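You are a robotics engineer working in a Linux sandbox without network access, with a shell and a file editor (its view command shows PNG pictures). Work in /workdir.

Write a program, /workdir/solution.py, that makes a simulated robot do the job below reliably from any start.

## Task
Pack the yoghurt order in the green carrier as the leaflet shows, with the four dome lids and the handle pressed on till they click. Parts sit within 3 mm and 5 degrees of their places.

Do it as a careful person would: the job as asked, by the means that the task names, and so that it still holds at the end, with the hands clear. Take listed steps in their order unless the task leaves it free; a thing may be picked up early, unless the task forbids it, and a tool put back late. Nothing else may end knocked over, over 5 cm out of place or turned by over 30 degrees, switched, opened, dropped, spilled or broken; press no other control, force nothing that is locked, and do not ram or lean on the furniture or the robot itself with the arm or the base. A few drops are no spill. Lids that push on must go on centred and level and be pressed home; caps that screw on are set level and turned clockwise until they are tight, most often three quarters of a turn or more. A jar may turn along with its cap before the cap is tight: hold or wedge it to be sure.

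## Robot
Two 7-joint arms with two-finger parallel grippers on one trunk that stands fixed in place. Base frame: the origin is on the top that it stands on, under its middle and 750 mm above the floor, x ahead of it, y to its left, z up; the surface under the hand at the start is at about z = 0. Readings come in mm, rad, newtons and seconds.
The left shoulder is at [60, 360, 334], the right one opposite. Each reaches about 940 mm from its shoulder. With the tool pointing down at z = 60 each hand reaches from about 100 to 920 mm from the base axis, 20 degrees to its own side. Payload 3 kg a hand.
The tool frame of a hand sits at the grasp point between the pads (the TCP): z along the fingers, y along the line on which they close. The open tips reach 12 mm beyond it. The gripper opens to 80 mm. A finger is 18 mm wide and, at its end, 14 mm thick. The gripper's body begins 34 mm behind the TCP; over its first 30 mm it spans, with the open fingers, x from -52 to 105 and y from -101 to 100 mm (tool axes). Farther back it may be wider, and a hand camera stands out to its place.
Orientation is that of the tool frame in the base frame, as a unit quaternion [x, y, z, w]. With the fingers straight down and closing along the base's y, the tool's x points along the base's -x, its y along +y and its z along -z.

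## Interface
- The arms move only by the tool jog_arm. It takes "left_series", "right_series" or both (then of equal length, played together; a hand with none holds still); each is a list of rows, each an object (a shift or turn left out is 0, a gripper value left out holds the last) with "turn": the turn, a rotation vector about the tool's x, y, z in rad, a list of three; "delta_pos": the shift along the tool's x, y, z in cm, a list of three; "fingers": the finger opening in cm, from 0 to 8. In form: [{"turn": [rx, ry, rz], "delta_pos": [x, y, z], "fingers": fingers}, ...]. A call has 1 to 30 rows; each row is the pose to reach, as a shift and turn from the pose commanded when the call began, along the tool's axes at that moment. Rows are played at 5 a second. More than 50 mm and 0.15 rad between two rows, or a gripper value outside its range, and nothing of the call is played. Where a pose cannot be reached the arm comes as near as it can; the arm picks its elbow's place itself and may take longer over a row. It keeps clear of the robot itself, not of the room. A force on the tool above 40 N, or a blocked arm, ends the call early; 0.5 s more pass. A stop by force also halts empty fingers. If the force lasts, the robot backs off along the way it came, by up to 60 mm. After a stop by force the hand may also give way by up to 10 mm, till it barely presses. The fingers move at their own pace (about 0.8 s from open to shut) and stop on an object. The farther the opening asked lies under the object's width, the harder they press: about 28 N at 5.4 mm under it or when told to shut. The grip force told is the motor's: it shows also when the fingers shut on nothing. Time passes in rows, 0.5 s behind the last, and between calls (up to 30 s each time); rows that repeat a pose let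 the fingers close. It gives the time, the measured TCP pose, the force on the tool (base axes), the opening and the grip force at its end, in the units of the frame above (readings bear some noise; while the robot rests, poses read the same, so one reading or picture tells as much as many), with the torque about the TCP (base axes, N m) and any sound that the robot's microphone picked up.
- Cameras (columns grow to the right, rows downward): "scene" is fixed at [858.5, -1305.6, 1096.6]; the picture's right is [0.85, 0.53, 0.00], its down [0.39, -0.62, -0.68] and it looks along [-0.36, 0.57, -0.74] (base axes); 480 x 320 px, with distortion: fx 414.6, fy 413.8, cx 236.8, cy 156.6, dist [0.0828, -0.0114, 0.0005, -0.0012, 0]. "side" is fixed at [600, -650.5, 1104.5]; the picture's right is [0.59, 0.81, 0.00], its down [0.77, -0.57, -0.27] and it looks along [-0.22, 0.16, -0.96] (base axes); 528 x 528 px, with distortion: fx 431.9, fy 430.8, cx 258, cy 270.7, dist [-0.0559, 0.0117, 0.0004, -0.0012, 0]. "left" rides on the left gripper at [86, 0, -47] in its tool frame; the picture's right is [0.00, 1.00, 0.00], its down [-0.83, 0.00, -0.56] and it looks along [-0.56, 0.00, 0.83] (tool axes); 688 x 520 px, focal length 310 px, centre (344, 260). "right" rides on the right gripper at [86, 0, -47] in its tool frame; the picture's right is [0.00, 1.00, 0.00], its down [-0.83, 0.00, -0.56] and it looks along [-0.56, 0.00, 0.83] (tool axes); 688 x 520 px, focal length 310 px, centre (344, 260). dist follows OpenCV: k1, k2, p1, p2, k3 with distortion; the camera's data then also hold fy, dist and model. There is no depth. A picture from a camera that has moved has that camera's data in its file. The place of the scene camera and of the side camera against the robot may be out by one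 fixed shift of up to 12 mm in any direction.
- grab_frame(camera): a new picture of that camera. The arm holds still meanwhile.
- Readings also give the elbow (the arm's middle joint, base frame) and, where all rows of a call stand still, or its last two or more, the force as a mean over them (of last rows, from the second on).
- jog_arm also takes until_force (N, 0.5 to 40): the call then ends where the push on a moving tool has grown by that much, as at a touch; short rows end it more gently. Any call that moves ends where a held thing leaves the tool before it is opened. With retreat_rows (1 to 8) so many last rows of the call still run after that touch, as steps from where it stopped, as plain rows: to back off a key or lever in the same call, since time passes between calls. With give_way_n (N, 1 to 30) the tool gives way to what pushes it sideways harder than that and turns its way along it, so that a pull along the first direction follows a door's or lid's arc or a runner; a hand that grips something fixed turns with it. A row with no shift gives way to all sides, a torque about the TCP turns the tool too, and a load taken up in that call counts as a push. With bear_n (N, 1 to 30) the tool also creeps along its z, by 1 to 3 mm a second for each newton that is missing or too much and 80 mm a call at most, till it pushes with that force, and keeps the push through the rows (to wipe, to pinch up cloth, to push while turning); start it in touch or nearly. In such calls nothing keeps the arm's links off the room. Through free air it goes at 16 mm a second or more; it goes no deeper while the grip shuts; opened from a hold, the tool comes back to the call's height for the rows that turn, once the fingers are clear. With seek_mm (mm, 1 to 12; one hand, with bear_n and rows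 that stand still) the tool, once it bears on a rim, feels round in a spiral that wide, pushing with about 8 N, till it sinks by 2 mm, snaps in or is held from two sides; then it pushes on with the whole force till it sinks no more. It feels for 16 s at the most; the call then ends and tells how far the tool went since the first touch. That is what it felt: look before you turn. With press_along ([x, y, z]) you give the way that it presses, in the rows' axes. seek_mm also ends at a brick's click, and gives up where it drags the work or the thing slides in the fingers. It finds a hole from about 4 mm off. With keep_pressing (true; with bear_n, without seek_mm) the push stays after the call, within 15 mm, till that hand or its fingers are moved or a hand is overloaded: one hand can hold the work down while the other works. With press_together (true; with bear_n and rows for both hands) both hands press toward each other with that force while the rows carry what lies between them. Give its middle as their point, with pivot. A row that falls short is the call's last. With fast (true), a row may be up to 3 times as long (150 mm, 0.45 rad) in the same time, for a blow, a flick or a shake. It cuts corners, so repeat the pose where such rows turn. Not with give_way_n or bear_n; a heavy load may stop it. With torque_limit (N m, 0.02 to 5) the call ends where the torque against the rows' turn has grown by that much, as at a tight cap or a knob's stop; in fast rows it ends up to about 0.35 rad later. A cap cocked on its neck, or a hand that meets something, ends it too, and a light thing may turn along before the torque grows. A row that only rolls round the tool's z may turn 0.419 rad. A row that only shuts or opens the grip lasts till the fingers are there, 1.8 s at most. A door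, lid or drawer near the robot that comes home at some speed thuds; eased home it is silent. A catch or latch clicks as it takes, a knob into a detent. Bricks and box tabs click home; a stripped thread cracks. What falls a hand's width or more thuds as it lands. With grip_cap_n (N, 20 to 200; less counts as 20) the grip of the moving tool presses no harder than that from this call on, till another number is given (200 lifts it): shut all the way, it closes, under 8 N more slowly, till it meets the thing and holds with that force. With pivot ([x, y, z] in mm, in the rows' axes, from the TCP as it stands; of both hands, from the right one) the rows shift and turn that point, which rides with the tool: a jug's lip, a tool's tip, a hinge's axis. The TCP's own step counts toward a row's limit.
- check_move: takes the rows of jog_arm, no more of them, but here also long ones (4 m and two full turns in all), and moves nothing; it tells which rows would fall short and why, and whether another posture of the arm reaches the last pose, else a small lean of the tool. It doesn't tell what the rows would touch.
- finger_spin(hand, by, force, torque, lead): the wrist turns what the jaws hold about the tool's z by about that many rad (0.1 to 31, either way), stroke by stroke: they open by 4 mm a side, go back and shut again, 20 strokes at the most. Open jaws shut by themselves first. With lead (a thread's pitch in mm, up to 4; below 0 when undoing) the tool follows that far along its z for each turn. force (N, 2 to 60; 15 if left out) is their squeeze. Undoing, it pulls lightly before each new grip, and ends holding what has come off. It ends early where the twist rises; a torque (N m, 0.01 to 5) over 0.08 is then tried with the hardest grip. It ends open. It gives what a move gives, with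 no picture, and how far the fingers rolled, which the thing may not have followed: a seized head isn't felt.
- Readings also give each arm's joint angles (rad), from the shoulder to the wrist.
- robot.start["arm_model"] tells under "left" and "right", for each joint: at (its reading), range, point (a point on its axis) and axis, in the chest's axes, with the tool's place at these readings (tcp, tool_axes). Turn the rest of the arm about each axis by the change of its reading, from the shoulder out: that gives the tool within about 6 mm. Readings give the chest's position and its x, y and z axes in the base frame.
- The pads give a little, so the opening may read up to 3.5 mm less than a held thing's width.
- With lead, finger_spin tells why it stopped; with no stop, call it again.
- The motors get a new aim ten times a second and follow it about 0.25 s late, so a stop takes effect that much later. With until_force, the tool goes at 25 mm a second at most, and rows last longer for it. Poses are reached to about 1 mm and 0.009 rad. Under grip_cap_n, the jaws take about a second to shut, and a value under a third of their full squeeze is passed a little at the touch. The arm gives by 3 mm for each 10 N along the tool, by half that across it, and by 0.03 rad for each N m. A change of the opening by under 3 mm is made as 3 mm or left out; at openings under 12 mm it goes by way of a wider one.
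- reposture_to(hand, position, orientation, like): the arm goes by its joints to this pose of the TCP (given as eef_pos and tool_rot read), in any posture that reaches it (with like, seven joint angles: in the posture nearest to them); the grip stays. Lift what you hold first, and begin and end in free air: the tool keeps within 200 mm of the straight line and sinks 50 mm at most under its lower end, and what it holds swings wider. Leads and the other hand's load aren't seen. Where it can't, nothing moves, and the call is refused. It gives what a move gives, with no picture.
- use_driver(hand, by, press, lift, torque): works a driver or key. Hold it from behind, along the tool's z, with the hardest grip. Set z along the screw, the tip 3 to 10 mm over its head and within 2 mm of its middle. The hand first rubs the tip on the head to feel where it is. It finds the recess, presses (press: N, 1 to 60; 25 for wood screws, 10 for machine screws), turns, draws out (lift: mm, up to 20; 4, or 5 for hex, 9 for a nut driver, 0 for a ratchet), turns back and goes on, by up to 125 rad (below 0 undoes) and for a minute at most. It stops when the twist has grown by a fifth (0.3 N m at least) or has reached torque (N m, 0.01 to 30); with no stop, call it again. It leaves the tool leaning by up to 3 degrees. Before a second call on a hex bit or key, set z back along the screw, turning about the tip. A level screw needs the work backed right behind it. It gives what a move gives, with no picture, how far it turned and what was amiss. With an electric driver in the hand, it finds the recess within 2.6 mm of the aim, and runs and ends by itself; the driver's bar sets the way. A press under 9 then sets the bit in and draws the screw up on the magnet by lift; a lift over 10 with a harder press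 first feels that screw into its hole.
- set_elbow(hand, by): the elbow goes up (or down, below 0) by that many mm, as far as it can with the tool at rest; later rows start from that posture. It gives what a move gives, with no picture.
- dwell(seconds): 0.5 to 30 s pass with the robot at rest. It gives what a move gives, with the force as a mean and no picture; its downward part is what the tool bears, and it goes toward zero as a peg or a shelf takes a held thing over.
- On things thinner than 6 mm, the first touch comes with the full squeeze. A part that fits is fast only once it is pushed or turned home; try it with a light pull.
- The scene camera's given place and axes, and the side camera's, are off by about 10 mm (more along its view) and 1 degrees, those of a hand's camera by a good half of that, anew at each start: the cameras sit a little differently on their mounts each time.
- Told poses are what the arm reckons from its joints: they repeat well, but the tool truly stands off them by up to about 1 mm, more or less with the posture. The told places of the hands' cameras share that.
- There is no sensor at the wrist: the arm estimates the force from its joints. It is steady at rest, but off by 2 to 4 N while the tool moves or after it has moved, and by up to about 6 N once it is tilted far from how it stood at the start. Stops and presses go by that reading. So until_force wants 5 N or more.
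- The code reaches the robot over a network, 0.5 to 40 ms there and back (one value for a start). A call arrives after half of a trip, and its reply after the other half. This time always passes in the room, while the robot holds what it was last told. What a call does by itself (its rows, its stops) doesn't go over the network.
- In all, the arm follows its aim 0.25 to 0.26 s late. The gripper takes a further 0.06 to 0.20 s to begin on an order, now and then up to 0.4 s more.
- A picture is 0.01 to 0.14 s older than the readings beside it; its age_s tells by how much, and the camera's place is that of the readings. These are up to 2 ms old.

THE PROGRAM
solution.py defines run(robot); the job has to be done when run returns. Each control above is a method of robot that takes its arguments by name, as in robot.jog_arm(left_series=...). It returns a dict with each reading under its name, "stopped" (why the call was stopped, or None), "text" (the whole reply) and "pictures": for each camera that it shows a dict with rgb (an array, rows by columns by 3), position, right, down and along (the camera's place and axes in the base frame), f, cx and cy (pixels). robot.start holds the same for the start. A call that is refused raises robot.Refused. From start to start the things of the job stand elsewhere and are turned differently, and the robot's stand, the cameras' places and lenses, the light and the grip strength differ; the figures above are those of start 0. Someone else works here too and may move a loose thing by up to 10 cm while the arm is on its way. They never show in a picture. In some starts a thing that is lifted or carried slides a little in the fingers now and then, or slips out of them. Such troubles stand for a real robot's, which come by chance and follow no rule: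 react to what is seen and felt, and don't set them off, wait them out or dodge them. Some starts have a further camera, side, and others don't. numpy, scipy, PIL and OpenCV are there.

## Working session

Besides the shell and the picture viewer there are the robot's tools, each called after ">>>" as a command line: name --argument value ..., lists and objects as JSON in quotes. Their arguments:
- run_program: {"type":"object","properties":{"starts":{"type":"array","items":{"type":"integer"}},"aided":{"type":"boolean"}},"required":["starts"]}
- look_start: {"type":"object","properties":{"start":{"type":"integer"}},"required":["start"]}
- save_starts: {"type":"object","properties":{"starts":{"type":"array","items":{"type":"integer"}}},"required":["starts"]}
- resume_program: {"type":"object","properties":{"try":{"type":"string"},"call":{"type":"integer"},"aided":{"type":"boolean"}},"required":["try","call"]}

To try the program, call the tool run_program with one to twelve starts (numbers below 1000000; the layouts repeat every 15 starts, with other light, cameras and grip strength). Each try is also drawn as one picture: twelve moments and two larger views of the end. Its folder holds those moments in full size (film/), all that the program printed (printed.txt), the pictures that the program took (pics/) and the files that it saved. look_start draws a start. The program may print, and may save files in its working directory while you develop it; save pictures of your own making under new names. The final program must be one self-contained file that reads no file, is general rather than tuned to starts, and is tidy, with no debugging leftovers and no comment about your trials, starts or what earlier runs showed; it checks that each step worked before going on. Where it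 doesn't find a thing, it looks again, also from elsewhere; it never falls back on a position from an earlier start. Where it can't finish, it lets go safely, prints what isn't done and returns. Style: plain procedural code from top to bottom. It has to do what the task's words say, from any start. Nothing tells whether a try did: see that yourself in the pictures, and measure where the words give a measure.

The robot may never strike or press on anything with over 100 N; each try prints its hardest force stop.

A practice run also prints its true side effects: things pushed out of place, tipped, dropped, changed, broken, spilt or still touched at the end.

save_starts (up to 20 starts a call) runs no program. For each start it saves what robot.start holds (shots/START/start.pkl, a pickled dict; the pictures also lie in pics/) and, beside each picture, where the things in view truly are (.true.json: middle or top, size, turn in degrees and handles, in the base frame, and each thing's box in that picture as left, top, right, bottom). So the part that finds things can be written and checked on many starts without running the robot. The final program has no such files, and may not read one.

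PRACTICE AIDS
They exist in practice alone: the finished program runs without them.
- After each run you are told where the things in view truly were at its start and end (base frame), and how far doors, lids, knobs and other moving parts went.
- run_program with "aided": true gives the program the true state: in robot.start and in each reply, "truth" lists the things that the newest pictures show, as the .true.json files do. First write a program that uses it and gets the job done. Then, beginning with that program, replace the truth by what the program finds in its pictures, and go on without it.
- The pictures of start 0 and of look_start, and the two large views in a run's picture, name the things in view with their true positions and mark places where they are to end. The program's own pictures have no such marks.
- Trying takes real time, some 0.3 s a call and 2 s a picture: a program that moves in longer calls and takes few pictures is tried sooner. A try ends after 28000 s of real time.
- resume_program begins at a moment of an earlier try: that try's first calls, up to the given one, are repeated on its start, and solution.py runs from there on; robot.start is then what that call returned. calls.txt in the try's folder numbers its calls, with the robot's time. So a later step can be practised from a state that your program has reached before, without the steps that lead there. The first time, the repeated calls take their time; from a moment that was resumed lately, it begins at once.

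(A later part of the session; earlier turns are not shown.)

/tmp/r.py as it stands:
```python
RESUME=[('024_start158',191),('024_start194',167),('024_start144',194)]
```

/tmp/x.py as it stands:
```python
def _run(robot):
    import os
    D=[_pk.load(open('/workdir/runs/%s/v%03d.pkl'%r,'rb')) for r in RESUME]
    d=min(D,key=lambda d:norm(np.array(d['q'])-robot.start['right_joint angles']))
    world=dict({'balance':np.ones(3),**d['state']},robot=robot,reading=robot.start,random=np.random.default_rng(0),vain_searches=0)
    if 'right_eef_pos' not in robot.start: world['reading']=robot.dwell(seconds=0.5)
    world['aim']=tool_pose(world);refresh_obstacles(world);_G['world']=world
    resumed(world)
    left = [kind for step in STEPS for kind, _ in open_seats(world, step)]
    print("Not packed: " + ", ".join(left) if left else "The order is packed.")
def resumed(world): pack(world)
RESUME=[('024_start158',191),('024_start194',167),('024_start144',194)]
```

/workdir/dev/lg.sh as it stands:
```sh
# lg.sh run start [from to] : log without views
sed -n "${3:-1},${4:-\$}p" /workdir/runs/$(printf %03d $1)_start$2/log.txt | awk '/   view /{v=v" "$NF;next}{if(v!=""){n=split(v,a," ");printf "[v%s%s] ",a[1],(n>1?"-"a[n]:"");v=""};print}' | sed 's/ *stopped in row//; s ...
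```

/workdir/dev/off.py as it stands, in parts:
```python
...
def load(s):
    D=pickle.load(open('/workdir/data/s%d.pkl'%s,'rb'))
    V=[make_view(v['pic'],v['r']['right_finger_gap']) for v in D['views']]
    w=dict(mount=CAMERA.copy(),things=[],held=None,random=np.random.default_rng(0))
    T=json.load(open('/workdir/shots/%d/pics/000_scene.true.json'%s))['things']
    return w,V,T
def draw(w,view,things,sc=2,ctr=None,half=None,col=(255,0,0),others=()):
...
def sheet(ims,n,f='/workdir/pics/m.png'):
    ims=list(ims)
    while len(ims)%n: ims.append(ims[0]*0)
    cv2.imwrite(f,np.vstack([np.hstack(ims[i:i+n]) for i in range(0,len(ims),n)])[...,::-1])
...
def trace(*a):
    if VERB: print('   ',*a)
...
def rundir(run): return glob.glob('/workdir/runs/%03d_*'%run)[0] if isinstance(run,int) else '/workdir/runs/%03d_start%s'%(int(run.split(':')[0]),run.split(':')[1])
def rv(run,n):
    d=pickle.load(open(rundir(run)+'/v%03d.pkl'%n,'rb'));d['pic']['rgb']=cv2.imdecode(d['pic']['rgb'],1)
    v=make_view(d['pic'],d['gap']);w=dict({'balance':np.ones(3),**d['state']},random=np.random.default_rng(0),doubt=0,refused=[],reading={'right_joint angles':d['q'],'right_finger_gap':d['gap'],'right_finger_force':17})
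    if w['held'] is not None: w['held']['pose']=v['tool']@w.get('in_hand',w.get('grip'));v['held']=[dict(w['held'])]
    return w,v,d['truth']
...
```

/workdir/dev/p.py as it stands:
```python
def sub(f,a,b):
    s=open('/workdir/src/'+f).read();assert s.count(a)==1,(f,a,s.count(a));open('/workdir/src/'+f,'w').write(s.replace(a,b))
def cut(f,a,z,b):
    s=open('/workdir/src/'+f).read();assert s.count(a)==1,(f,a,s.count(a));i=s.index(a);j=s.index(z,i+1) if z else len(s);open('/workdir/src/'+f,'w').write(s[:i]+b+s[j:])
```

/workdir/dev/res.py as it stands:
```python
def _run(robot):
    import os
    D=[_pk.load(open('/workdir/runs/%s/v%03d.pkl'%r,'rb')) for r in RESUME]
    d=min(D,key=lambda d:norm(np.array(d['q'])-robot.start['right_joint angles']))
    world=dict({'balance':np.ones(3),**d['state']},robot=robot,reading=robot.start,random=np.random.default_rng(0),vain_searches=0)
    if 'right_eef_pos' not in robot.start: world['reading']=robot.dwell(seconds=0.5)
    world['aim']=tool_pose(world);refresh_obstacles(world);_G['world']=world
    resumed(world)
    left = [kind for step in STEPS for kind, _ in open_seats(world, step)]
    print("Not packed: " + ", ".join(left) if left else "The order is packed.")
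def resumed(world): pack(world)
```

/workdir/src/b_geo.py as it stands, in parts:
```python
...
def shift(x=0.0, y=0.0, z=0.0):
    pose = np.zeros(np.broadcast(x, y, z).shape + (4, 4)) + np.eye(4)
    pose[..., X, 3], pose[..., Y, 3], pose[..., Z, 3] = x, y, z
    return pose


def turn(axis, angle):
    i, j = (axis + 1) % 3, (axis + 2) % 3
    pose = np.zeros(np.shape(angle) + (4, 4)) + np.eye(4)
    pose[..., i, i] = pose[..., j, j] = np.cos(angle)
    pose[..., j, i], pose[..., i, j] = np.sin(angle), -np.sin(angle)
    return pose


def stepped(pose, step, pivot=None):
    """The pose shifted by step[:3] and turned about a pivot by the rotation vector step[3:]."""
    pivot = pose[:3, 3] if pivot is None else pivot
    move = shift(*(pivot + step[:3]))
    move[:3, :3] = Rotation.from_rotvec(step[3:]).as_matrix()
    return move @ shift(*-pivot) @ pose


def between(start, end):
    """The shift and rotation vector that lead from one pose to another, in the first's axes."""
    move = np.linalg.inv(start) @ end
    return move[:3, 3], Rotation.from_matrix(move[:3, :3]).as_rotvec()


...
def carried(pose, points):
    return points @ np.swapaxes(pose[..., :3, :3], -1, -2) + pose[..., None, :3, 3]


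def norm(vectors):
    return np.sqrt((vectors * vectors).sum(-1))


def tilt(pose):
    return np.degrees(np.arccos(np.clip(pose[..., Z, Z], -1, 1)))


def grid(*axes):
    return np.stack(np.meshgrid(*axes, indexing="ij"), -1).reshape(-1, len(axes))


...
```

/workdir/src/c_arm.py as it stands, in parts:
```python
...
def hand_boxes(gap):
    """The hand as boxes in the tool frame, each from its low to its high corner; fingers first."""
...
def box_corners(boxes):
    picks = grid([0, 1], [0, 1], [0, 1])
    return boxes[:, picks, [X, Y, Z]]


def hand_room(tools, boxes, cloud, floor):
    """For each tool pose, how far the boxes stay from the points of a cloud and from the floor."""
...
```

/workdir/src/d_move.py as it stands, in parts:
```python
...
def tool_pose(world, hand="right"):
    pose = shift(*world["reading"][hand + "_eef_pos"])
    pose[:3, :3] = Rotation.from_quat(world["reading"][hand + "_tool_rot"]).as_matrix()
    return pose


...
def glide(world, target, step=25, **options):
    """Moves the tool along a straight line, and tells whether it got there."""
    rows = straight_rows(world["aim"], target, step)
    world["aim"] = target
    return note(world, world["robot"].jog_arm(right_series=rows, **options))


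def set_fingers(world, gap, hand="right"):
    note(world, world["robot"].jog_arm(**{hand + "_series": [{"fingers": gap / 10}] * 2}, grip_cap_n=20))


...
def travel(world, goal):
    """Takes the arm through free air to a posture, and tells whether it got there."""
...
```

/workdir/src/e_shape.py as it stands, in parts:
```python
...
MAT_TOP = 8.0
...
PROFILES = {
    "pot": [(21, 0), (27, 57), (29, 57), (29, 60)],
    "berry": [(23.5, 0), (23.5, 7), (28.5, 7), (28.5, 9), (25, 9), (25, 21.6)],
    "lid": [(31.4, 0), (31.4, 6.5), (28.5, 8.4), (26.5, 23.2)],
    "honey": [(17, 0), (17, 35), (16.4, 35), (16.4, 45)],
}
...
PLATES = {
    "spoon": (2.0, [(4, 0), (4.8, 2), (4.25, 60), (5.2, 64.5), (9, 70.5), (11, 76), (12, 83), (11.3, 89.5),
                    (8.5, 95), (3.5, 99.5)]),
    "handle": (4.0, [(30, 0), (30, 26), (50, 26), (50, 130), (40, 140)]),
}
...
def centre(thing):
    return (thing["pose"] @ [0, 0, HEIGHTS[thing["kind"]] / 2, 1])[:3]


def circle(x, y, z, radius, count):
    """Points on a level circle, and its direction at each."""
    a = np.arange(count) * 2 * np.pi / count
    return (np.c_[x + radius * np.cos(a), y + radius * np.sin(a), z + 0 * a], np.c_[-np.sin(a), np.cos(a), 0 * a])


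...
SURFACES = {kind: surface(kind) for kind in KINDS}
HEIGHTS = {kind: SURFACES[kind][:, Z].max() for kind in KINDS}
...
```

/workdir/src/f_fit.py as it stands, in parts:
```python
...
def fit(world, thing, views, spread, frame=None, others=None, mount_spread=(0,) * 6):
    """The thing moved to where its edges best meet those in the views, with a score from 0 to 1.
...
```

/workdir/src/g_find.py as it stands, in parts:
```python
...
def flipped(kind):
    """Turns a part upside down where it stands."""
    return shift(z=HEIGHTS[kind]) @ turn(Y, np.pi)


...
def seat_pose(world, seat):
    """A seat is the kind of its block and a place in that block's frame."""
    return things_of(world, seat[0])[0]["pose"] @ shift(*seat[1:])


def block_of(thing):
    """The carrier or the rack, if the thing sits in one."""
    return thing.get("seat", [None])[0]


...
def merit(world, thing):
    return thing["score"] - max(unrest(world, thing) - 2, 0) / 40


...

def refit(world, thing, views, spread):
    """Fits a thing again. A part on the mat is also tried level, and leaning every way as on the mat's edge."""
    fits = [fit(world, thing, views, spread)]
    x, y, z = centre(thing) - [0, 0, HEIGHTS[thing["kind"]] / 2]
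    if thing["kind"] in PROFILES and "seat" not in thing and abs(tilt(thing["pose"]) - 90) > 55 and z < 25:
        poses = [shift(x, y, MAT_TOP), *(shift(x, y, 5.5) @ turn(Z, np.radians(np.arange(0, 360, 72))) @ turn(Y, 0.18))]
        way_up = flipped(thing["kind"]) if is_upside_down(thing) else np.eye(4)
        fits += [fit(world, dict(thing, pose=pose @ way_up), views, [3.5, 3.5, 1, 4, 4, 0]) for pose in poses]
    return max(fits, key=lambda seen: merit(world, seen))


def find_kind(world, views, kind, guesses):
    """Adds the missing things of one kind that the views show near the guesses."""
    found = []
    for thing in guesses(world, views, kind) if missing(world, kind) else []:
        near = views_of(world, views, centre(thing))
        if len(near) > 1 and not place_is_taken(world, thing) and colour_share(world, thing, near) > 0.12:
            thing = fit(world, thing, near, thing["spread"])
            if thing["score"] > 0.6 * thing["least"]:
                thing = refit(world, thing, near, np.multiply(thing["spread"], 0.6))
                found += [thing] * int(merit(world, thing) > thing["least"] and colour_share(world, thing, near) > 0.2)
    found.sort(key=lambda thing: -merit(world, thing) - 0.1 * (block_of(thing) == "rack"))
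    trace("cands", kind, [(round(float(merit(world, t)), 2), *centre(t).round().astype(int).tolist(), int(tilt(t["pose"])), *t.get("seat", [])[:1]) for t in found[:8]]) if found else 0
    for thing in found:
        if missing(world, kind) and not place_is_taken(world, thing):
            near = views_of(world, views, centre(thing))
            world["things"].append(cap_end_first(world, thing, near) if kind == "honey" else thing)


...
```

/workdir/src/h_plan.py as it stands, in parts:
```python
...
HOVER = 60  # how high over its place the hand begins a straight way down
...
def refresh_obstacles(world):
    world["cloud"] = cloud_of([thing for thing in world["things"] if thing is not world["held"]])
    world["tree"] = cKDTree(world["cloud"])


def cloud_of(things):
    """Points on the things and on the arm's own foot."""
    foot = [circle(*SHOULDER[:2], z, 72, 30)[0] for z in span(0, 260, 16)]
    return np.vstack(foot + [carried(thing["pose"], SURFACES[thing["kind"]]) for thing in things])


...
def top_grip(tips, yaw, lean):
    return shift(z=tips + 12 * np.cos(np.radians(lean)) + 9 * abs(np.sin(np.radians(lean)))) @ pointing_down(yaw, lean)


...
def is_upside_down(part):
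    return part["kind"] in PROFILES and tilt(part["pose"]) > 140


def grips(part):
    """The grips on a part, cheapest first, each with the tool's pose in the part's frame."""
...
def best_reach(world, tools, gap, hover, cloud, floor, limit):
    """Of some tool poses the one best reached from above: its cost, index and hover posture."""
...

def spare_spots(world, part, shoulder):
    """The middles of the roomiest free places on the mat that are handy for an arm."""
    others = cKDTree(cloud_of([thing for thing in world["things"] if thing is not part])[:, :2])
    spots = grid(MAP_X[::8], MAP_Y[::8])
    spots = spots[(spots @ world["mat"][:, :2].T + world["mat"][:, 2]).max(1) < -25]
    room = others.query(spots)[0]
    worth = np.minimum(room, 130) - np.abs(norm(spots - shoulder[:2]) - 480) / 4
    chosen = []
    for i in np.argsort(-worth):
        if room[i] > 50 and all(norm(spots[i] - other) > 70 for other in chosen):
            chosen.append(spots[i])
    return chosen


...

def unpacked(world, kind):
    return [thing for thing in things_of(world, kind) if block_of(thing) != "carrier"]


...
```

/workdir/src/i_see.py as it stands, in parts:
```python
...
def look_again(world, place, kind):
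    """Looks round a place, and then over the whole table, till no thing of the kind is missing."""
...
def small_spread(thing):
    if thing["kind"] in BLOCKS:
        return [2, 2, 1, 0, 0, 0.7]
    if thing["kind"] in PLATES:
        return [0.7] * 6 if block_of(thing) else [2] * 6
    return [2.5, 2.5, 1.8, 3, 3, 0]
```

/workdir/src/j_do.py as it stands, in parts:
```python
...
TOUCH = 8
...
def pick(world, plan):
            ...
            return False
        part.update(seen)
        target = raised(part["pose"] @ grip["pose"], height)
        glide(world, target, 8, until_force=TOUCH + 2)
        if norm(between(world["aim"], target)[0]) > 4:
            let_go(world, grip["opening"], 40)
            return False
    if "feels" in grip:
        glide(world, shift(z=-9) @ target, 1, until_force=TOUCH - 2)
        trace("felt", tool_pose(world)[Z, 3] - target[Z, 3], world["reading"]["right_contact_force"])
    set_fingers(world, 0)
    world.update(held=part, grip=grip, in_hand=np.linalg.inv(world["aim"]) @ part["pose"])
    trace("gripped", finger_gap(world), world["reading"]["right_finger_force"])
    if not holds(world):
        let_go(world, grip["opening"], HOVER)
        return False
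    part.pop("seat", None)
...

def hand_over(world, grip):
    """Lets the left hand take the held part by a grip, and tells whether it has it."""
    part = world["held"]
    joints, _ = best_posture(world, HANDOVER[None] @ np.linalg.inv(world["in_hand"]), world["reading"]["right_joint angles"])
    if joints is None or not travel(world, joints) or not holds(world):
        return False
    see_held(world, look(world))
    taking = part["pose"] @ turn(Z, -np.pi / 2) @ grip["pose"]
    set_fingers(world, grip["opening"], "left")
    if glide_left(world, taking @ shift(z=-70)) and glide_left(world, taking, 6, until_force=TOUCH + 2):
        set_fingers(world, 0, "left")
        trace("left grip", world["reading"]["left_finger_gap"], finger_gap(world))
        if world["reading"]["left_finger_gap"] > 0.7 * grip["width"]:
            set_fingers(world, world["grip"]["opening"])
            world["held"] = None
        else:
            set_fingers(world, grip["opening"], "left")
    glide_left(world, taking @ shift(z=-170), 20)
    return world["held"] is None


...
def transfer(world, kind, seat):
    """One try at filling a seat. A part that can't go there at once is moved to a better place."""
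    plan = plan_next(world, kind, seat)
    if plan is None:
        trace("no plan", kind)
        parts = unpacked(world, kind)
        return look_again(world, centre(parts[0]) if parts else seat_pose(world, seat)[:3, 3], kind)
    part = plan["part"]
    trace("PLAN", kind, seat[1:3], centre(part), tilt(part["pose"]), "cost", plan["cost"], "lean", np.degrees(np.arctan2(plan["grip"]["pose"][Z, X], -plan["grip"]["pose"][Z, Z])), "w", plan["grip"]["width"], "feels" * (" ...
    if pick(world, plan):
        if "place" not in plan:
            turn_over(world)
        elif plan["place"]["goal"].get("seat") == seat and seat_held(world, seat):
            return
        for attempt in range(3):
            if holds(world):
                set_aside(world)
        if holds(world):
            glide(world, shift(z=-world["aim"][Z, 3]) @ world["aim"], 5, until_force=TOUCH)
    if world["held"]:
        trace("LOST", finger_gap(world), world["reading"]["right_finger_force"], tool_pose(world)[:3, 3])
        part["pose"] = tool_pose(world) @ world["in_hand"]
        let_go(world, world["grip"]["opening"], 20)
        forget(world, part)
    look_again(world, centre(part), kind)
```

>>> resume_program --try "024_start194" --call 499 --aided true

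```text
start 194: the program ran to its end; ended at 942 s after 47 calls; force stops 0; side effects: none; picture: runs/026_start194/film.png
truly, at the start (base frame, mm): pot carrier middle [402.0, -442.0, 25.0], turned -70.0 degrees; yoghurt pot middle [181.0, -566.0, 38.0], turned 62.0 degrees; granola tub middle [337.0, -242.0, 19.0], turned 92.0 degrees; birch spoon middle [237.0, -229.0, 62.0], turned 92.0 degrees; yoghurt pot middle [242.0, -751.0, 38.0], turned 11.0 degrees; berry tub middle [455.0, -246.0, 19.0], turned -4.0 degrees; birch spoon middle [236.0, -179.0, 62.0], turned 92.0 degrees; yoghurt pot middle [303.0, -643.0, 38.0], turned 92.0 degrees; granola tub middle [335.0, -150.0, 19.0], turned 92.0 degrees; birch spoon middle [234.0, -129.0, 62.0], turned 92.0 degrees; yoghurt pot middle [355.0, -739.0, 38.0], turned 177.0 degrees; berry tub middle [464.0, -152.0, 19.0], turned 33.0 degrees; birch spoon middle [233.0, -79.0, 62.0], turned 92.0 degrees; honey portion middle [373.0, -11.0, 31.0], turned 175.0 degrees; honey portion middle [354.0, -78.0, 31.0], turned -26.0 degrees; dome lid middle [433.0, -639.0, 20.0], turned 92.0 degrees
truly, at the end (base frame, mm): pot carrier middle [403.0, -445.0, 25.0], turned -70.0 degrees; yoghurt pot middle [461.0, -471.0, 42.0], turned 113.0 degrees; granola tub middle [429.0, -387.0, 75.0], turned 37.0 degrees; birch spoon middle [490.0, -521.0, 64.0], turned 110.0 degrees; yoghurt pot middle [376.0, -503.0, 42.0], turned 45.0 degrees; berry tub middle [460.0, -471.0, 75.0], turned -65.0 degrees; birch spoon middle [386.0, -558.0, 64.0], turned 110.0 degrees; yoghurt pot middle [430.0, -387.0, 42.0], turned 134.0 degrees; granola tub middle [376.0, -504.0, 75.0], turned 14.0 degrees; birch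 spoon middle [317.0, -368.0, 64.0], turned 110.0 degrees; yoghurt pot middle [345.0, -418.0, 42.0], turned 176.0 degrees; berry tub middle [345.0, -419.0, 75.0], turned 2.0 degrees; birch spoon middle [421.0, -331.0, 64.0], turned 112.0 degrees; honey portion middle [369.0, -350.0, 43.0], turned -137.0 degrees; honey portion middle [438.0, -540.0, 43.0], turned -17.0 degrees; dome lid middle [345.0, -418.0, 80.0], turned 125.0 degrees
The order is packed.
t 942 real 531 views 14 elbow -8
```

>>> resume_program --try "024_start144" --call 570 --aided true

```text
start 144: the program ran to its end; ended at 1067 s after 46 calls; force stops 0; side effects: none; picture: runs/027_start144/film.png
truly, at the start (base frame, mm): pot carrier middle [320.0, -450.0, 25.0], turned 90.0 degrees; yoghurt pot middle [230.0, -650.0, 38.0], turned 90.0 degrees; granola tub middle [473.0, -384.0, 19.0], turned 130.0 degrees; birch spoon middle [270.0, -235.0, 62.0], turned 90.0 degrees; yoghurt pot middle [145.0, -733.0, 34.0], turned -90.0 degrees; berry tub middle [489.0, -216.0, 19.0], turned -25.0 degrees; birch spoon middle [270.0, -185.0, 62.0], turned 90.0 degrees; yoghurt pot middle [370.0, -684.0, 38.0], turned -15.0 degrees; granola tub middle [363.0, -216.0, 19.0], turned 15.0 degrees; birch spoon middle [270.0, -135.0, 62.0], turned 90.0 degrees; yoghurt pot middle [332.0, -765.0, 38.0], turned 96.0 degrees; berry tub middle [528.0, -96.0, 16.0], turned -76.0 degrees; birch spoon middle [270.0, -85.0, 62.0], turned 90.0 degrees; honey portion middle [415.0, -36.0, 31.0], turned 59.0 degrees; honey portion middle [472.0, -17.0, 31.0], turned 2.0 degrees; dome lid middle [527.0, -561.0, 17.0], turned 36.0 degrees
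truly, at the end (base frame, mm): pot carrier middle [320.0, -449.0, 25.0], turned 90.0 degrees; yoghurt pot middle [365.0, -404.0, 42.0], turned 122.0 degrees; granola tub middle [275.0, -494.0, 75.0], turned 108.0 degrees; birch spoon middle [265.0, -349.0, 64.0], turned 91.0 degrees; yoghurt pot middle [365.0, -494.0, 42.0], turned 22.0 degrees; berry tub middle [275.0, -404.0, 75.0], turned -65.0 degrees; birch spoon middle [375.0, -550.0, 64.0], turned 90.0 degrees; yoghurt pot middle [275.0, -404.0, 42.0], turned -45.0 degrees; granola tub middle [365.0, -403.0, 75.0], turned -30.0 degrees; birch spoon middle [375.0, -348.0, 64.0], turned 90.0 degrees; yoghurt pot middle [275.0, -494.0, 42.0], turned 101.0 degrees; berry tub middle [365.0, -493.0, 75.0], turned -146.0 degrees; birch spoon middle [265.0, -551.0, 64.0], turned -90.0 degrees; honey portion middle [321.0, -551.0, 43.0], turned -13.0 degrees; honey portion middle [320.0, -348.0, 43.0], turned -39.0 degrees; dome lid middle [275.0, -404.0, 80.0], turned 29.0 degrees
The order is packed.
t 1067 real 570 views 14 elbow -3
```

```bash
cd /workdir; W=330 sh dev/lg.sh 26 194 | grep -v "carrier 0\|in hand\| see " | head -40;  W=330 sh dev/lg.sh 27 144 | grep -v "carrier 0\|in hand\| see " | head -40
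```

```text
 866.1 c0 PLAN handle (0, 0) [270.8 -165.9 33.4] 109.72 cost 7.16 lean -50.00 w 14 feels drop 0 False
 875.9 c7 ! 10 FORCE None [2.2 -0.4 -1.6] 
 875.9 c7 felt -6.32 [0.0, -0.3, 3.8]
 877.5 c8 gripped 13.30 17.30
 879.2 c9 lifted 13.30 16.80
[v2] 879.2 c10 held 0.18 0.60 84 [0.5 -0.5 0.4] [0. -0.1 0.1] 13.30 16.80 
 879.2 c10 bring ((1.8), 0, array([0.1, -0.4, 0.4, 2.8, 0.5, 1.6, -3. ]))
 887.3 c12 bring ((1.2), 0, array([0.1, -0.4, 0.4, 2.8, 0.5, 1.6, -3. ]))
[v3] 888.1 c14 held 0.51 0.64 89 [-0.1 -0.1 0.3] [-0.4 0.3 0. ] 13.30 17.20 
 888.1 c14 rack 0.00 0 [0. 0. 0.]
[v4] 891.3 c16 held 0.64 0.65 89 [0. -0. 0.] [-0. -0. 0.] 13.30 16.70 
 891.3 c16 rack 0.65 22 [0.4 1.4 -0.4]
 895.8 c18 inserted -0.23 [-0.4, 0.1, 2.0] 13.30
[v5] 901.1 c21 rack 0.00 0 [0. 0. 0.]
 901.1 c21 confirm 0.62 104 [-0.9 1.6 -0.2] 0.38 
[v6-8] 910.0 c27 rack 0.86 162 [-0.7 -1.1 0.8]
 910.0 c27 PLAN handle (0, 0) [174.3 -157.2 82. ] 0.29 cost 6.67 lean 30.00 w 4 drop 0 True
[v9] 914.3 c30 rack 0.84 59 [-0.1 -0.2 -0. ]
[v10] 916.1 c32 rack 0.82 60 [0.2 0.1 -0.2]
 920.6 c34 gripped 3.80 20.90
 922.3 c35 lifted 3.80 21.10
 922.3 c36 bring ((1.2), 0, array([0.7, -0.5, -1.1, 2.6, -0. , 1.1, 0.9]))
 933.6 c43 inserted 2.95 [1.4, 0.9, 2.6] 3.80
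 936.1 c44 ! 10 FORCE snap [6.1 0.6 -11.9] 
 936.1 c44 pressed 22 -0.65 [-0.5, -0.1, -1.9] 3.80
 993.8 c0 PLAN handle (0, 0) [423.1 -73.3 10.1] 90.13 cost 6.25 lean -40.00 w 14 feels drop 0 False
1003.8 c7 ! 9 FORCE None [3.1 -1.3 -3.4] 
1003.8 c7 felt -4.41 [-0.6, -2.4, 0.6]
1005.4 c8 gripped 13.10 18.00
1007.1 c9 lifted 13.10 18.10
[v2] 1007.1 c10 held 0.21 0.65 88 [-0.3 -1.1 -0.2] [-0. -0.2 0. ] 13.10 18.10 
1007.1 c10 bring ((1.3), 0, array([0.6, -0.3, 0.1, 2.7, 0.5, 1.3, -2.7]))
1012.0 c11 bring ((0.7), 0, array([0.6, -0.3, 0.1, 2.7, 0.5, 1.3, -2.7]))
[v3] 1012.7 c13 held 0.68 0.77 88 [-0.1 -0. 0.2] [-0.2 -0.3 0. ] 13.10 18.10 
1012.7 c13 rack 0.65 29 [0.3 -0.8 0.2]
[v4] 1015.8 c15 held 0.66 0.74 88 [-0. -0. 0.2] [-0.2 -0.3 0.1] 13.10 17.70 
1015.8 c15 rack 0.71 24 [-0.2 0. -0.1]
1020.3 c17 inserted 0.48 [0.4, -0.1, 2.0] 13.10
[v5] 1025.3 c20 rack 0.63 14 [0.1 0.1 0.1]
1025.3 c20 confirm 0.74 98 [0.3 1. -0.3] 0.14 
1034.3 c26 rack 0.90 202 [-0.2 0.3 0.4]
1034.3 c26 PLAN handle (0, 0) [209.5 -159.1 82.2] 0.35 cost 7.83 lean 40.00 w 4 drop 0 True
[v9] 1038.1 c29 rack 0.83 61 [0.3 -0.1 -0.1]
[v10] 1039.9 c31 rack 0.86 61 [-0.3 0.2 -0.2]
1044.2 c33 gripped 3.70 19.60
1046.0 c34 lifted 3.70 19.90
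1046.0 c35 bring ((2.4), 0, array([-0.8, -0.4, 0.2, 2.8, 0.6, 1.3, 0.6]))
1057.8 c42 inserted 2.70 [0.3, -2.2, 0.4] 3.70
1060.9 c43 ! 13 FORCE snap [6.8 -0. -10.1] 
1060.9 c43 pressed 22 -1.90 [-1.3, -2.5, -1.3] 3.70
```

```bash
cd /workdir; export OMP_NUM_THREADS=1; cat > dev/t76.py <<'E'
# end deviations from the truth of the last view: t76.py 'glob'
import pickle,glob,sys,numpy as np,collections
S={'yoghurt pot':([(45*i,45*j) for i in(1,-1) for j in (1,-1)],42),'honey portion':([(101,0),(-101,0)],43),'birch spoon':([(101*i,55*j) for i in(1,-1) for j in (1,-1)],64),
'berry tub':([(45,45),(-45,-45)],75),'granola tub':([(45,-45),(-45,45)],75),'dome lid':([(45*i,45*j) for i in(1,-1) for j in (1,-1)],80)}
R=collections.defaultdict(list)
for d in sorted(sum([glob.glob('runs/'+g) for g in sys.argv[1:]],[])):
    if 'packed.' not in open(d+'/printed.txt').read(): continue
    T=pickle.load(open(sorted(glob.glob(d+'/v*.pkl'))[-1],'rb'))['truth']
    c=[t for t in T if t['name']=='pot carrier'][0]
    if not R: print(c)
    a=np.radians(c.get('yaw',c.get('turn',0)));M=np.array([[np.cos(a),np.sin(a)],[-np.sin(a),np.cos(a)]])
    for t in T:
        if t['name'] in S:
            p=M@(np.array(t['centre'])-c['centre'])[:2];e=min((p-s for s in np.array(S[t['name']][0])),key=np.linalg.norm)
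            R[t['name']].append((np.linalg.norm(e),abs(t['centre'][2]-S[t['name']][1]),t.get('tilt',0),d[5:]))
for k,a in R.items(): print(k,len(a),'xy',[(round(x[0],1),x[3]) for x in sorted(a,key=lambda x:-x[0])[:3]],'z',round(max(x[1] for x in a),1),'tilt',sorted(x[2] for x in a)[-5:])
E
python3 dev/t76.py '023_*' '024_*' '014_*'
```

```text
{'name': 'pot carrier', 'centre': [362.0, -452.0, 25.0], 'size': [250.0, 170.0, 34.0], 'yaw': 180.0, 'tilt': 0, 'foot_top_z': [8.0, 42.0]}
yoghurt pot 116 xy [(np.float64(2.2), '014_start42'), (np.float64(1.6), '014_start32'), (np.float64(1.6), '023_start122')] z 0.0 tilt [0, 0, 0, 0, 0]
granola tub 58 xy [(np.float64(2.2), '014_start34'), (np.float64(2.2), '014_start42'), (np.float64(2.0), '023_start63')] z 0.0 tilt [0, 0, 0, 0, 0]
birch spoon 116 xy [(np.float64(2.6), '014_start44'), (np.float64(2.2), '014_start35'), (np.float64(2.2), '014_start36')] z 0.0 tilt [2, 2, 2, 2, 2]
berry tub 58 xy [(np.float64(2.3), '014_start44'), (np.float64(2.2), '014_start34'), (np.float64(2.1), '014_start44')] z 0.0 tilt [0, 0, 0, 0, 0]
honey portion 58 xy [(np.float64(2.2), '014_start42'), (np.float64(1.8), '023_start109'), (np.float64(1.6), '024_start160')] z 0.0 tilt [0, 0, 0, 0, 0]
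dome lid 29 xy [(np.float64(1.4), '023_start109'), (np.float64(1.4), '014_start38'), (np.float64(1.4), '023_start118')] z 0.0 tilt [0, 0, 0, 0, 0]
```

```bash
cd /workdir; python3 - <<'E'
exec(open('/workdir/dev/p.py').read())
sub('j_do.py','''def hand_over(world, grip):''','''def drag_clear(world, part):
    """Draws a lying flat part out to where there is more room, with the shut fingers pressed on it."""
    cloud = cloud_of([thing for thing in world["things"] if thing is not part])
    tools = shift(*centre(part)) @ np.array([top_grip(5, *way) for way in grid(range(0, 360, 15), (0, 25, 45))])
    _, i, joints = best_reach(world, tools, 0, HOVER, cloud, 0, 30)
    if i is None:
        return
    drags = shift(*circle(0, 0, 0, 80, 24)[0].T * np.array([0.3, 0.6, 1])[:, None, None].T.swapaxes(1, 2).T.T)
    return


def hand_over(world, grip):''')
cut('j_do.py','def drag_clear(world, part):','def hand_over(world, grip):','''def drag_clear(world, part):
    """Draws a lying flat part out to where there is more room, with the shut fingers pressed on it."""
    plan = plan_drag(world, part)
    set_fingers(world, 0)
    if plan and travel(world, plan["joints"]):
        trace("drag", centre(part), plan["way"])
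        if glide(world, plan["tool"], 8, until_force=TOUCH + 2):
            glide(world, shift(z=-10) @ plan["tool"], 1, until_force=TOUCH - 2)
            glide(world, shift(z=-2.5) @ world["aim"], 2)
            trace("bearing", tool_pose(world)[:3, 3], world["reading"]["right_contact_force"])
            glide(world, shift(*plan["way"]) @ world["aim"], 5, until_force=3 * TOUCH)
            part["pose"] = shift(*(tool_pose(world) - plan["tool"])[:2, 3]) @ part["pose"]
        glide(world, shift(z=HOVER) @ world["aim"], 12)


''')
sub('h_plan.py','''def unpacked(world, kind):''','''def plan_drag(world, part):
    """Where to press on a lying part, and the way to draw it that leaves most room round it."""
    cloud = cloud_of([thing for thing in world["things"] if thing is not part])
    tools = shift(*centre(part)) @ np.array([top_grip(5, *way) for way in grid(range(0, 360, 15), (0, 25, 45))])
    _, i, joints = best_reach(world, tools, 0, HOVER, cloud, 0, 30)
    others, best = cKDTree(cloud[:, :2]), None
    for way in [] if i is None else circle(0, 0, 0, 90, 24)[0]:
        moves = shift(*np.outer(way, [0.15, 0.3, 0.6, 1]))
        points = carried(moves @ part["pose"], SURFACES[part["kind"]])[..., :2]
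        worth = others.query(points)[0].min(1).sum() - 3 * max(off_mat(world, points[-1]).max(), 0)
        if (best is None or worth > best["worth"]) and hand_room(moves @ tools[i], hand_boxes(0), cloud, 0).min() > 1.5:
            best = dict(worth=worth, way=way, tool=tools[i], joints=joints)
    return best


def unpacked(world, kind):''')
sub('h_plan.py','''def spare_spots(world, part, shoulder):''','''def off_mat(world, spots):
    """How far places are outside the part of the mat on which things stood at first."""
    return (spots @ world["mat"][:, :2].T + world["mat"][:, 2]).max(1)


def spare_spots(world, part, shoulder):''')
sub('h_plan.py','''spots[(spots @ world["mat"][:, :2].T + world["mat"][:, 2]).max(1) < -25]''','''spots[off_mat(world, spots) < -25]''')
sub('j_do.py','''        parts = unpacked(world, kind)
        return look_again(world, centre(parts[0]) if parts else seat_pose(world, seat)[:3, 3], kind)
''','''        parts = sorted(unpacked(world, kind), key=lambda part: "seat" in part)
        if parts and kind in PLATES and tilt(parts[0]["pose"]) > 55 and world["doubt"] > 0:
            drag_clear(world, parts[0])
        return look_again(world, centre(parts[0]) if parts else seat_pose(world, seat)[:3, 3], kind)
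''')
E
cat > /tmp/a.py <<'E'
exec(open('dev/off.py').read())
w,v,T=rv('24:178',240); refresh_obstacles(w)
t=unpacked(w,'spoon')[0];t0=time.time();p=plan_drag(w,t);print(p,time.time()-t0)
E
OMP_NUM_THREADS=1 python3 /tmp/a.py; echo "RESUME=[('024_start178',240)]" > /tmp/r.py; cat dev/res.py /tmp/r.py > /tmp/x.py; sh dev/build.sh /tmp/x.py; tail -2 runs/024_start178/calls.txt
```

```text
{'worth': np.float64(184.0101059694598), 'way': array([45.  , 77.94,  0.  ]), 'tool': array([[  -0.68,   -0.26,   -0.68,  381.68],
       [  -0.18,    0.97,   -0.18, -290.64],
       [   0.71,    0.  ,   -0.71,   33.57],
       [   0.  ,    0.  ,    0.  ,    1.  ]]), 'joints': array([ 0.13,  0.3 ,  0.09,  2.39, -0.05,  1.24,  0.01])} 0.44579648971557617
705 1157.1 s reposture_to
706 1157.2 s grab_frame
```

>>> resume_program --try "024_start178" --call 730 --aided true

```text
refused: call: 1 to 706 in that try
```

```bash
cd /workdir; W=300 sh dev/lg.sh 28 178 | grep -v "carrier 0\|in hand\|rack 0" | head -50; grep -h REFUSED runs/02[678]*/log.txt | cut -c1-300 | head
```

```text
sed: can't read /workdir/runs/028_start178/log.txt: No such file or directory
```

```bash
cd /workdir; sed -i 's/glide(world, shift(z=-10) @ plan\["tool"\], 1,/glide(world, shift(z=-15) @ plan["tool"], 1,/; s/glide(world, shift(z=-9) @ target, 1, until_force=TOUCH - 2)/glide(world, shift(z=-11) @ target, 1, until_force=TOUCH - 2)/' src/j_do.py; cat dev/res.py /tmp/r.py > /tmp/x.py; sh dev/build.sh /tmp/x.py
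```

```text
(no output)
```

>>> resume_program --try "024_start178" --call 705 --aided true

```text
start 178: the program ran to its end; ended at 1335 s after 115 calls; force stops 0; side effects: none; picture: runs/028_start178/film.png
truly, at the start (base frame, mm): pot carrier middle [318.0, -455.0, 25.0], turned 90.0 degrees; yoghurt pot middle [193.0, -735.0, 38.0], turned 68.0 degrees; granola tub middle [367.0, -255.0, 19.0], turned 90.0 degrees; birch spoon middle [267.0, -241.0, 62.0], turned 90.0 degrees; yoghurt pot middle [277.0, -852.0, 38.0], turned -96.0 degrees; berry tub middle [505.0, -326.0, 19.0], turned -86.0 degrees; birch spoon middle [267.0, -191.0, 62.0], turned 90.0 degrees; yoghurt pot middle [323.0, -655.0, 38.0], turned 90.0 degrees; granola tub middle [392.0, -6.0, 16.0], turned 41.0 degrees; birch spoon middle [267.0, -141.0, 62.0], turned 90.0 degrees; yoghurt pot middle [342.0, -744.0, 38.0], turned -150.0 degrees; berry tub middle [495.0, -46.0, 19.0], turned -51.0 degrees; birch spoon middle [267.0, -91.0, 62.0], turned 90.0 degrees; honey portion middle [461.0, -242.0, 31.0], turned 18.0 degrees; honey portion middle [312.0, 17.0, 17.0], turned -177.0 degrees; dome lid middle [469.0, -464.0, 20.0], turned -121.0 degrees
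truly, at the end (base frame, mm): pot carrier middle [319.0, -457.0, 25.0], turned 90.0 degrees; yoghurt pot middle [363.0, -411.0, 42.0], turned 115.0 degrees; granola tub middle [364.0, -410.0, 75.0], turned 45.0 degrees; birch spoon middle [375.0, -239.0, 9.0], turned 27.0 degrees; yoghurt pot middle [274.0, -501.0, 42.0], turned -56.0 degrees; berry tub middle [273.0, -412.0, 75.0], turned -96.0 degrees; birch spoon middle [374.0, -356.0, 64.0], turned 90.0 degrees; yoghurt pot middle [363.0, -502.0, 42.0], turned 102.0 degrees; granola tub middle [273.0, -501.0, 75.0], turned -22.0 degrees; birch spoon middle [262.0, -356.0, 64.0], turned 90.0 degrees; yoghurt pot middle [273.0, -411.0, 42.0], turned -140.0 degrees; berry tub middle [363.0, -502.0, 75.0], turned -162.0 degrees; birch spoon middle [264.0, -557.0, 64.0], turned 90.0 degrees; honey portion middle [318.0, -356.0, 43.0], turned -6.0 degrees; honey portion middle [319.0, -557.0, 43.0], turned -74.0 degrees; dome lid middle [273.0, -411.0, 80.0], turned -128.0 degrees
Not packed: spoon, handle
t 1335 real 677 views 39 elbow 5
```

```bash
cd /workdir; r=$(ls -d runs/*_start178 | tail -1 | cut -c6-8); W=300 sh dev/lg.sh $(expr $r + 0) 178 | grep -v "carrier 0\|in hand\|rack 0" | head -50; grep -h REFUSED runs/02[6789]*/log.txt | cut -c1-300 | head
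```

```text
1149.0 c0 no plan spoon
1156.2 c6 no plan spoon
1161.4 c8 drag [381.1 -289. 13.3] [45. 77.9 0. ]
1167.2 c10 ! 11 FORCE None [4.9 -0. -5.5] 
1168.1 c11 bearing [381.6 -288.9 25.3] [-2.3, 2.6, 8.0]
1179.5 c19 gone spoon [425.8 -211.6 13.3] 0.19
[v6-7] 1184.3 c23 cands spoon [(0.74, 419, -220, 10, 90), (0.73, 419, -220, 10, 90), (0.73, 419, -220, 10, 90)]
1184.3 c23 PLAN spoon (-101, -55) [419.5 -219.6 10. ] 90.06 cost 11.35 lean -50.00 w 23 feels drop 8 True
[v8] 1195.4 c26 see 0.75 173 [-0.1 0.2 1.3] 90.28 err [-0.6 -0.4 2.3] tilt 90
[v9] 1197.1 c28 see 0.73 169 [0.2 0.1 1.9] 93.02 err [-0.4 -0.3 4.2] tilt 90
1200.7 c30 ! 6 FORCE None [5.3 -0.5 -5.5] 
1200.7 c30 felt -3.35 [-2.1, 0.0, 2.2]
1202.8 c31 gripped 0.00 0.20
1213.2 c39 PLAN spoon (-101, -55) [414.6 -222.1 14.4] 90.93 cost 26.44 lean -90.00 w 23 feels drop 0 False
[v13] 1216.6 c42 see 0.72 175 [-0.1 0.6 -0.9] 92.99 err [-0.5 0.5 4.5] tilt 90
[v14] 1218.4 c44 see 0.67 172 [-0.4 0.3 -0.3] 92.33 err [-0.9 0.8 4.2] tilt 90
1222.6 c46 ! 9 FORCE None [0.2 -0.2 -6.2] 
1222.6 c46 felt -4.79 [-0.2, 0.4, 2.2]
1224.7 c47 gripped 0.00 27.70
1235.9 c55 gone spoon [414.1 -221.2 13.2] 0.20
[v18-19] 1240.5 c59 cands spoon [(0.72, 399, -230, 9, 90), (0.72, 399, -230, 9, 90), (0.72, 399, -230, 9, 90)]
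1240.5 c59 PLAN spoon (-101, -55) [399.2 -230.1 9.3] 90.17 cost 26.13 lean -90.00 w 23 feels drop 0 False
[v20] 1251.8 c62 see 0.70 175 [-0. 0.9 3. ] 91.98 err [0.2 0.8 3.3] tilt 90
[v21] 1253.5 c64 see 0.64 172 [-0.3 0.5 0.5] 92.07 err [-0.2 1.2 3.8] tilt 90
1257.1 c66 ! 6 FORCE None [0.5 -0.3 -7.7] 
1257.1 c66 felt -3.31 [-1.3, -0.8, 3.0]
1259.2 c67 gripped 0.00 0.00
1271.0 c75 PLAN spoon (-101, -55) [394.3 -231.8 13.9] 90.26 cost 27.11 lean -90.00 w 23 feels drop 0 False
[v25] 1274.8 c78 see 0.72 175 [-0.3 1.4 0.2] 92.45 err [-0. 1.6 5. ] tilt 90
[v26] 1276.7 c80 see 0.67 172 [-0.2 -0.5 -1. ] 92.30 err [-0.2 1.1 4. ] tilt 90
1280.8 c82 ! 8 FORCE None [0.5 -0.2 -6.4] 
1280.8 c82 felt -4.53 [1.3, -0.5, 1.6]
1283.1 c83 gripped 0.80 0.00
1294.3 c91 gone spoon [393.8 -230.9 13. ] 0.20
[v30-31] 1298.9 c95 cands spoon [(0.71, 383, -236, 10, 89), (0.71, 383, -236, 10, 90), (0.71, 383, -236, 10, 89)]
1298.9 c95 PLAN spoon (-101, -55) [383. -236.3 9.7] 89.98 cost 27.24 lean -90.00 w 23 feels drop 0 False
[v32] 1311.2 c98 see 0.70 175 [0.1 0.6 2.9] 92.35 err [0.1 0.3 3.6] tilt 90
[v33] 1312.9 c100 see 0.66 172 [0.2 -0.1 -0.2] 92.38 err [0.3 0.2 3.3] tilt 90
1316.8 c102 ! 7 FORCE None [-0. 0.1 -7.6] 
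1316.8 c102 felt -3.41 [0.6, 0.2, 2.2]
1318.9 c103 gripped 0.30 0.10
1330.6 c111 gone spoon [383.3 -235.8 12.3] 0.19
[v37-38] 1335.3 c115 cands spoon [(0.72, 375, -240, 10, 90), (0.72, 375, -240, 10, 90), (0.72, 375, -240, 10, 90), (0.72, 375, -240, 10, 90)]
```

```bash
cd /workdir; export OMP_NUM_THREADS=1; cat > /tmp/a.py <<'E'
exec(open('dev/off.py').read())
ims=[]
for run,n,felt in (('28:178',9,-3.35),('28:178',14,-4.79),('28:178',21,-3.31),('24:183',None,-4.84),('24:160',None,-5.0)):
    if n is None:
        import re
        L=open(rundir(run)+'/log.txt').read().split(' felt ')[0];n=int(re.findall(r'view (\d+)',L)[-1])
    w,v,T=rv(run,n);t=[t for t in unpacked(w,'spoon') if 'seat' not in t][0]
    s=fit(w,t,[v],small_spread(t))
    G=min([g for g in grips(s) if 'feels' in g],key=lambda g:norm(between(s['pose']@g['pose'],v['tool'])[1]))
    tg=s['pose']@G['pose'];low=carried(tg,box_corners(hand_boxes(33))[[0,3]].reshape(-1,3))[:,2]
    print(run,n,'tilt',tilt(s['pose']).round(1),'roll',np.degrees(np.arcsin(s['pose'][2,0])).round(1),'lowest corners after',np.sort(low)[:4]+felt,low[:8].min()+felt,low[8:].min()+felt,[ (a['centre'],a['size']) for a in T if a['name']=='birch spoon' and a['centre'][2]<20])
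    ims.append(draw(w,v,[s],2,centre(s),110))
sheet(ims,3)
E
python3 /tmp/a.py
```

```text
28:178 9 tilt 93.0 roll 5.7 lowest corners after [ 8.03  9.42 12.69 14.07] 8.030776355481075 12.685811720245761 [([420.0, -219.0, 9.0], [24.0, 2.0, 100.0])]
28:178 14 tilt 92.3 roll 3.4 lowest corners after [7.86 8.58 8.69 9.41] 7.8626388599665935 10.645284335932185 [([415.0, -222.0, 9.0], [24.0, 2.0, 100.0])]
28:178 21 tilt 92.0 roll 5.0 lowest corners after [ 8.29  8.93  9.51 10.14] 8.290239126375258 12.370770048156578 [([399.0, -230.0, 9.0], [24.0, 2.0, 100.0])]
24:183 134 tilt 91.8 roll -0.6 lowest corners after [8.26 8.41 8.75 8.89] 8.749518149805187 8.263017039372965 [([379.0, -277.0, 9.0], [24.0, 2.0, 100.0])]
24:160 171 tilt 93.8 roll 3.0 lowest corners after [ 7.79  8.52 10.26 11.  ] 7.7881190442547705 10.25921998228222 [([334.0, -158.0, 9.0], [24.0, 2.0, 100.0])]
```

View /workdir/pics/m.png

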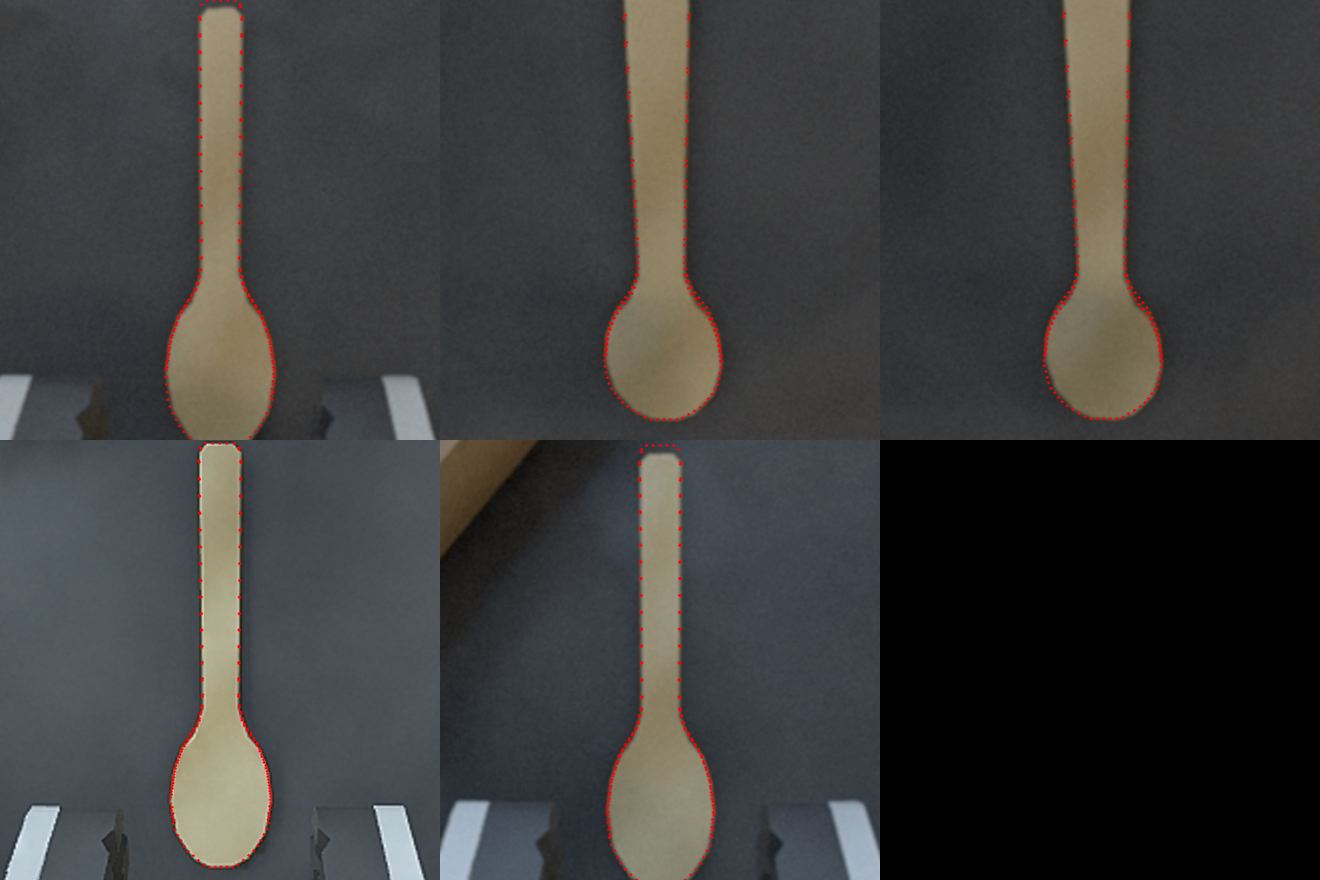

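```bash
cd /workdir; python3 - <<'E'
exec(open('/workdir/dev/p.py').read())
cut('g_find.py','def refit(world, thing, views, spread):','def find_kind(','''def refit(world, thing, views, spread):
    """Fits a thing again. A part on the mat is also tried level, and leaning every way as on the mat's edge."""
    free = fit(world, thing, views, spread)
    normal = free["pose"][:3, Y]
    if thing["kind"] in PLATES and abs(normal[Z]) > 0.99:
        pose = stepped(free["pose"], np.r_[0, 0, 0, np.cross(normal, [0, 0, normal[Z]])], centre(free))
        level = fit(world, dict(thing, pose=pose), views, np.multiply(spread, [1, 1, 1, 0, 1, 0]))
        return level if level["score"] > free["score"] - 0.06 else free
    fits = [free]
    x, y, z = centre(thing) - [0, 0, HEIGHTS[thing["kind"]] / 2]
    if thing["kind"] in PROFILES and "seat" not in thing and abs(tilt(thing["pose"]) - 90) > 55 and z < 25:
        poses = [shift(x, y, MAT_TOP), *(shift(x, y, 5.5) @ turn(Z, np.radians(np.arange(0, 360, 72))) @ turn(Y, 0.18))]
        way_up = flipped(thing["kind"]) if is_upside_down(thing) else np.eye(4)
        fits += [fit(world, dict(thing, pose=pose @ way_up), views, [3.5, 3.5, 1, 4, 4, 0]) for pose in poses]
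    return max(fits, key=lambda seen: merit(world, seen))


''')
sub('i_see.py','''    if thing["kind"] in PLATES:
        return [0.7] * 6 if block_of(thing) else [2] * 6
''','''    if thing["kind"] in PLATES and abs(thing["pose"][Z, Y]) > 0.9999:
        return [2, 0.3, 2, 0, 2, 0]
    if thing["kind"] in PLATES:
        return [0.7] * 6 if block_of(thing) else [2] * 6
''')
E
echo "
RESUME=[('024_start178',240)]
def resumed(world):
    t=unpacked(world,'spoon')[0];forget(world,t);look_again(world,centre(t),'spoon');pack(world)" > /tmp/r.py; cat dev/res.py /tmp/r.py > /tmp/x.py; sh dev/build.sh /tmp/x.py
```

```text
(no output)
```

>>> resume_program --try "024_start178" --call 705 --aided true

```text
start 178: the program ran to its end; ended at 1390 s after 158 calls; force stops 0; side effects: none; picture: runs/029_start178/film.png
truly, at the start (base frame, mm): pot carrier middle [318.0, -455.0, 25.0], turned 90.0 degrees; yoghurt pot middle [193.0, -735.0, 38.0], turned 68.0 degrees; granola tub middle [367.0, -255.0, 19.0], turned 90.0 degrees; birch spoon middle [267.0, -241.0, 62.0], turned 90.0 degrees; yoghurt pot middle [277.0, -852.0, 38.0], turned -96.0 degrees; berry tub middle [505.0, -326.0, 19.0], turned -86.0 degrees; birch spoon middle [267.0, -191.0, 62.0], turned 90.0 degrees; yoghurt pot middle [323.0, -655.0, 38.0], turned 90.0 degrees; granola tub middle [392.0, -6.0, 16.0], turned 41.0 degrees; birch spoon middle [267.0, -141.0, 62.0], turned 90.0 degrees; yoghurt pot middle [342.0, -744.0, 38.0], turned -150.0 degrees; berry tub middle [495.0, -46.0, 19.0], turned -51.0 degrees; birch spoon middle [267.0, -91.0, 62.0], turned 90.0 degrees; honey portion middle [461.0, -242.0, 31.0], turned 18.0 degrees; honey portion middle [312.0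, 17.0, 17.0], turned -177.0 degrees; dome lid middle [469.0, -464.0, 20.0], turned -121.0 degrees
truly, at the end (base frame, mm): pot carrier middle [319.0, -457.0, 25.0], turned 90.0 degrees; yoghurt pot middle [363.0, -411.0, 42.0], turned 115.0 degrees; granola tub middle [364.0, -410.0, 75.0], turned 45.0 degrees; birch spoon middle [343.0, -556.0, 63.0], turned -91.0 degrees; yoghurt pot middle [274.0, -501.0, 42.0], turned -56.0 degrees; berry tub middle [273.0, -412.0, 75.0], turned -96.0 degrees; birch spoon middle [374.0, -356.0, 64.0], turned 90.0 degrees; yoghurt pot middle [363.0, -502.0, 42.0], turned 102.0 degrees; granola tub middle [273.0, -501.0, 75.0], turned -22.0 degrees; birch spoon middle [262.0, -356.0, 64.0], turned 90.0 degrees; yoghurt pot middle [273.0, -411.0, 42.0], turned -140.0 degrees; berry tub middle [363.0, -502.0, 75.0], turned -162.0 degrees; birch spoon middle [264.0, -557.0, 64.0], turned 90.0 degrees; honey portion middle [318.0, -356.0, 43.0], turned -6.0 degrees; honey portion middle [319.0, -557.0, 43.0], turned -74.0 degrees; dome lid middle [273.0, -411.0, 80.0], turned -128.0 degrees
Not packed: spoon, handle
t 1390 real 225 views 69 elbow 8
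```

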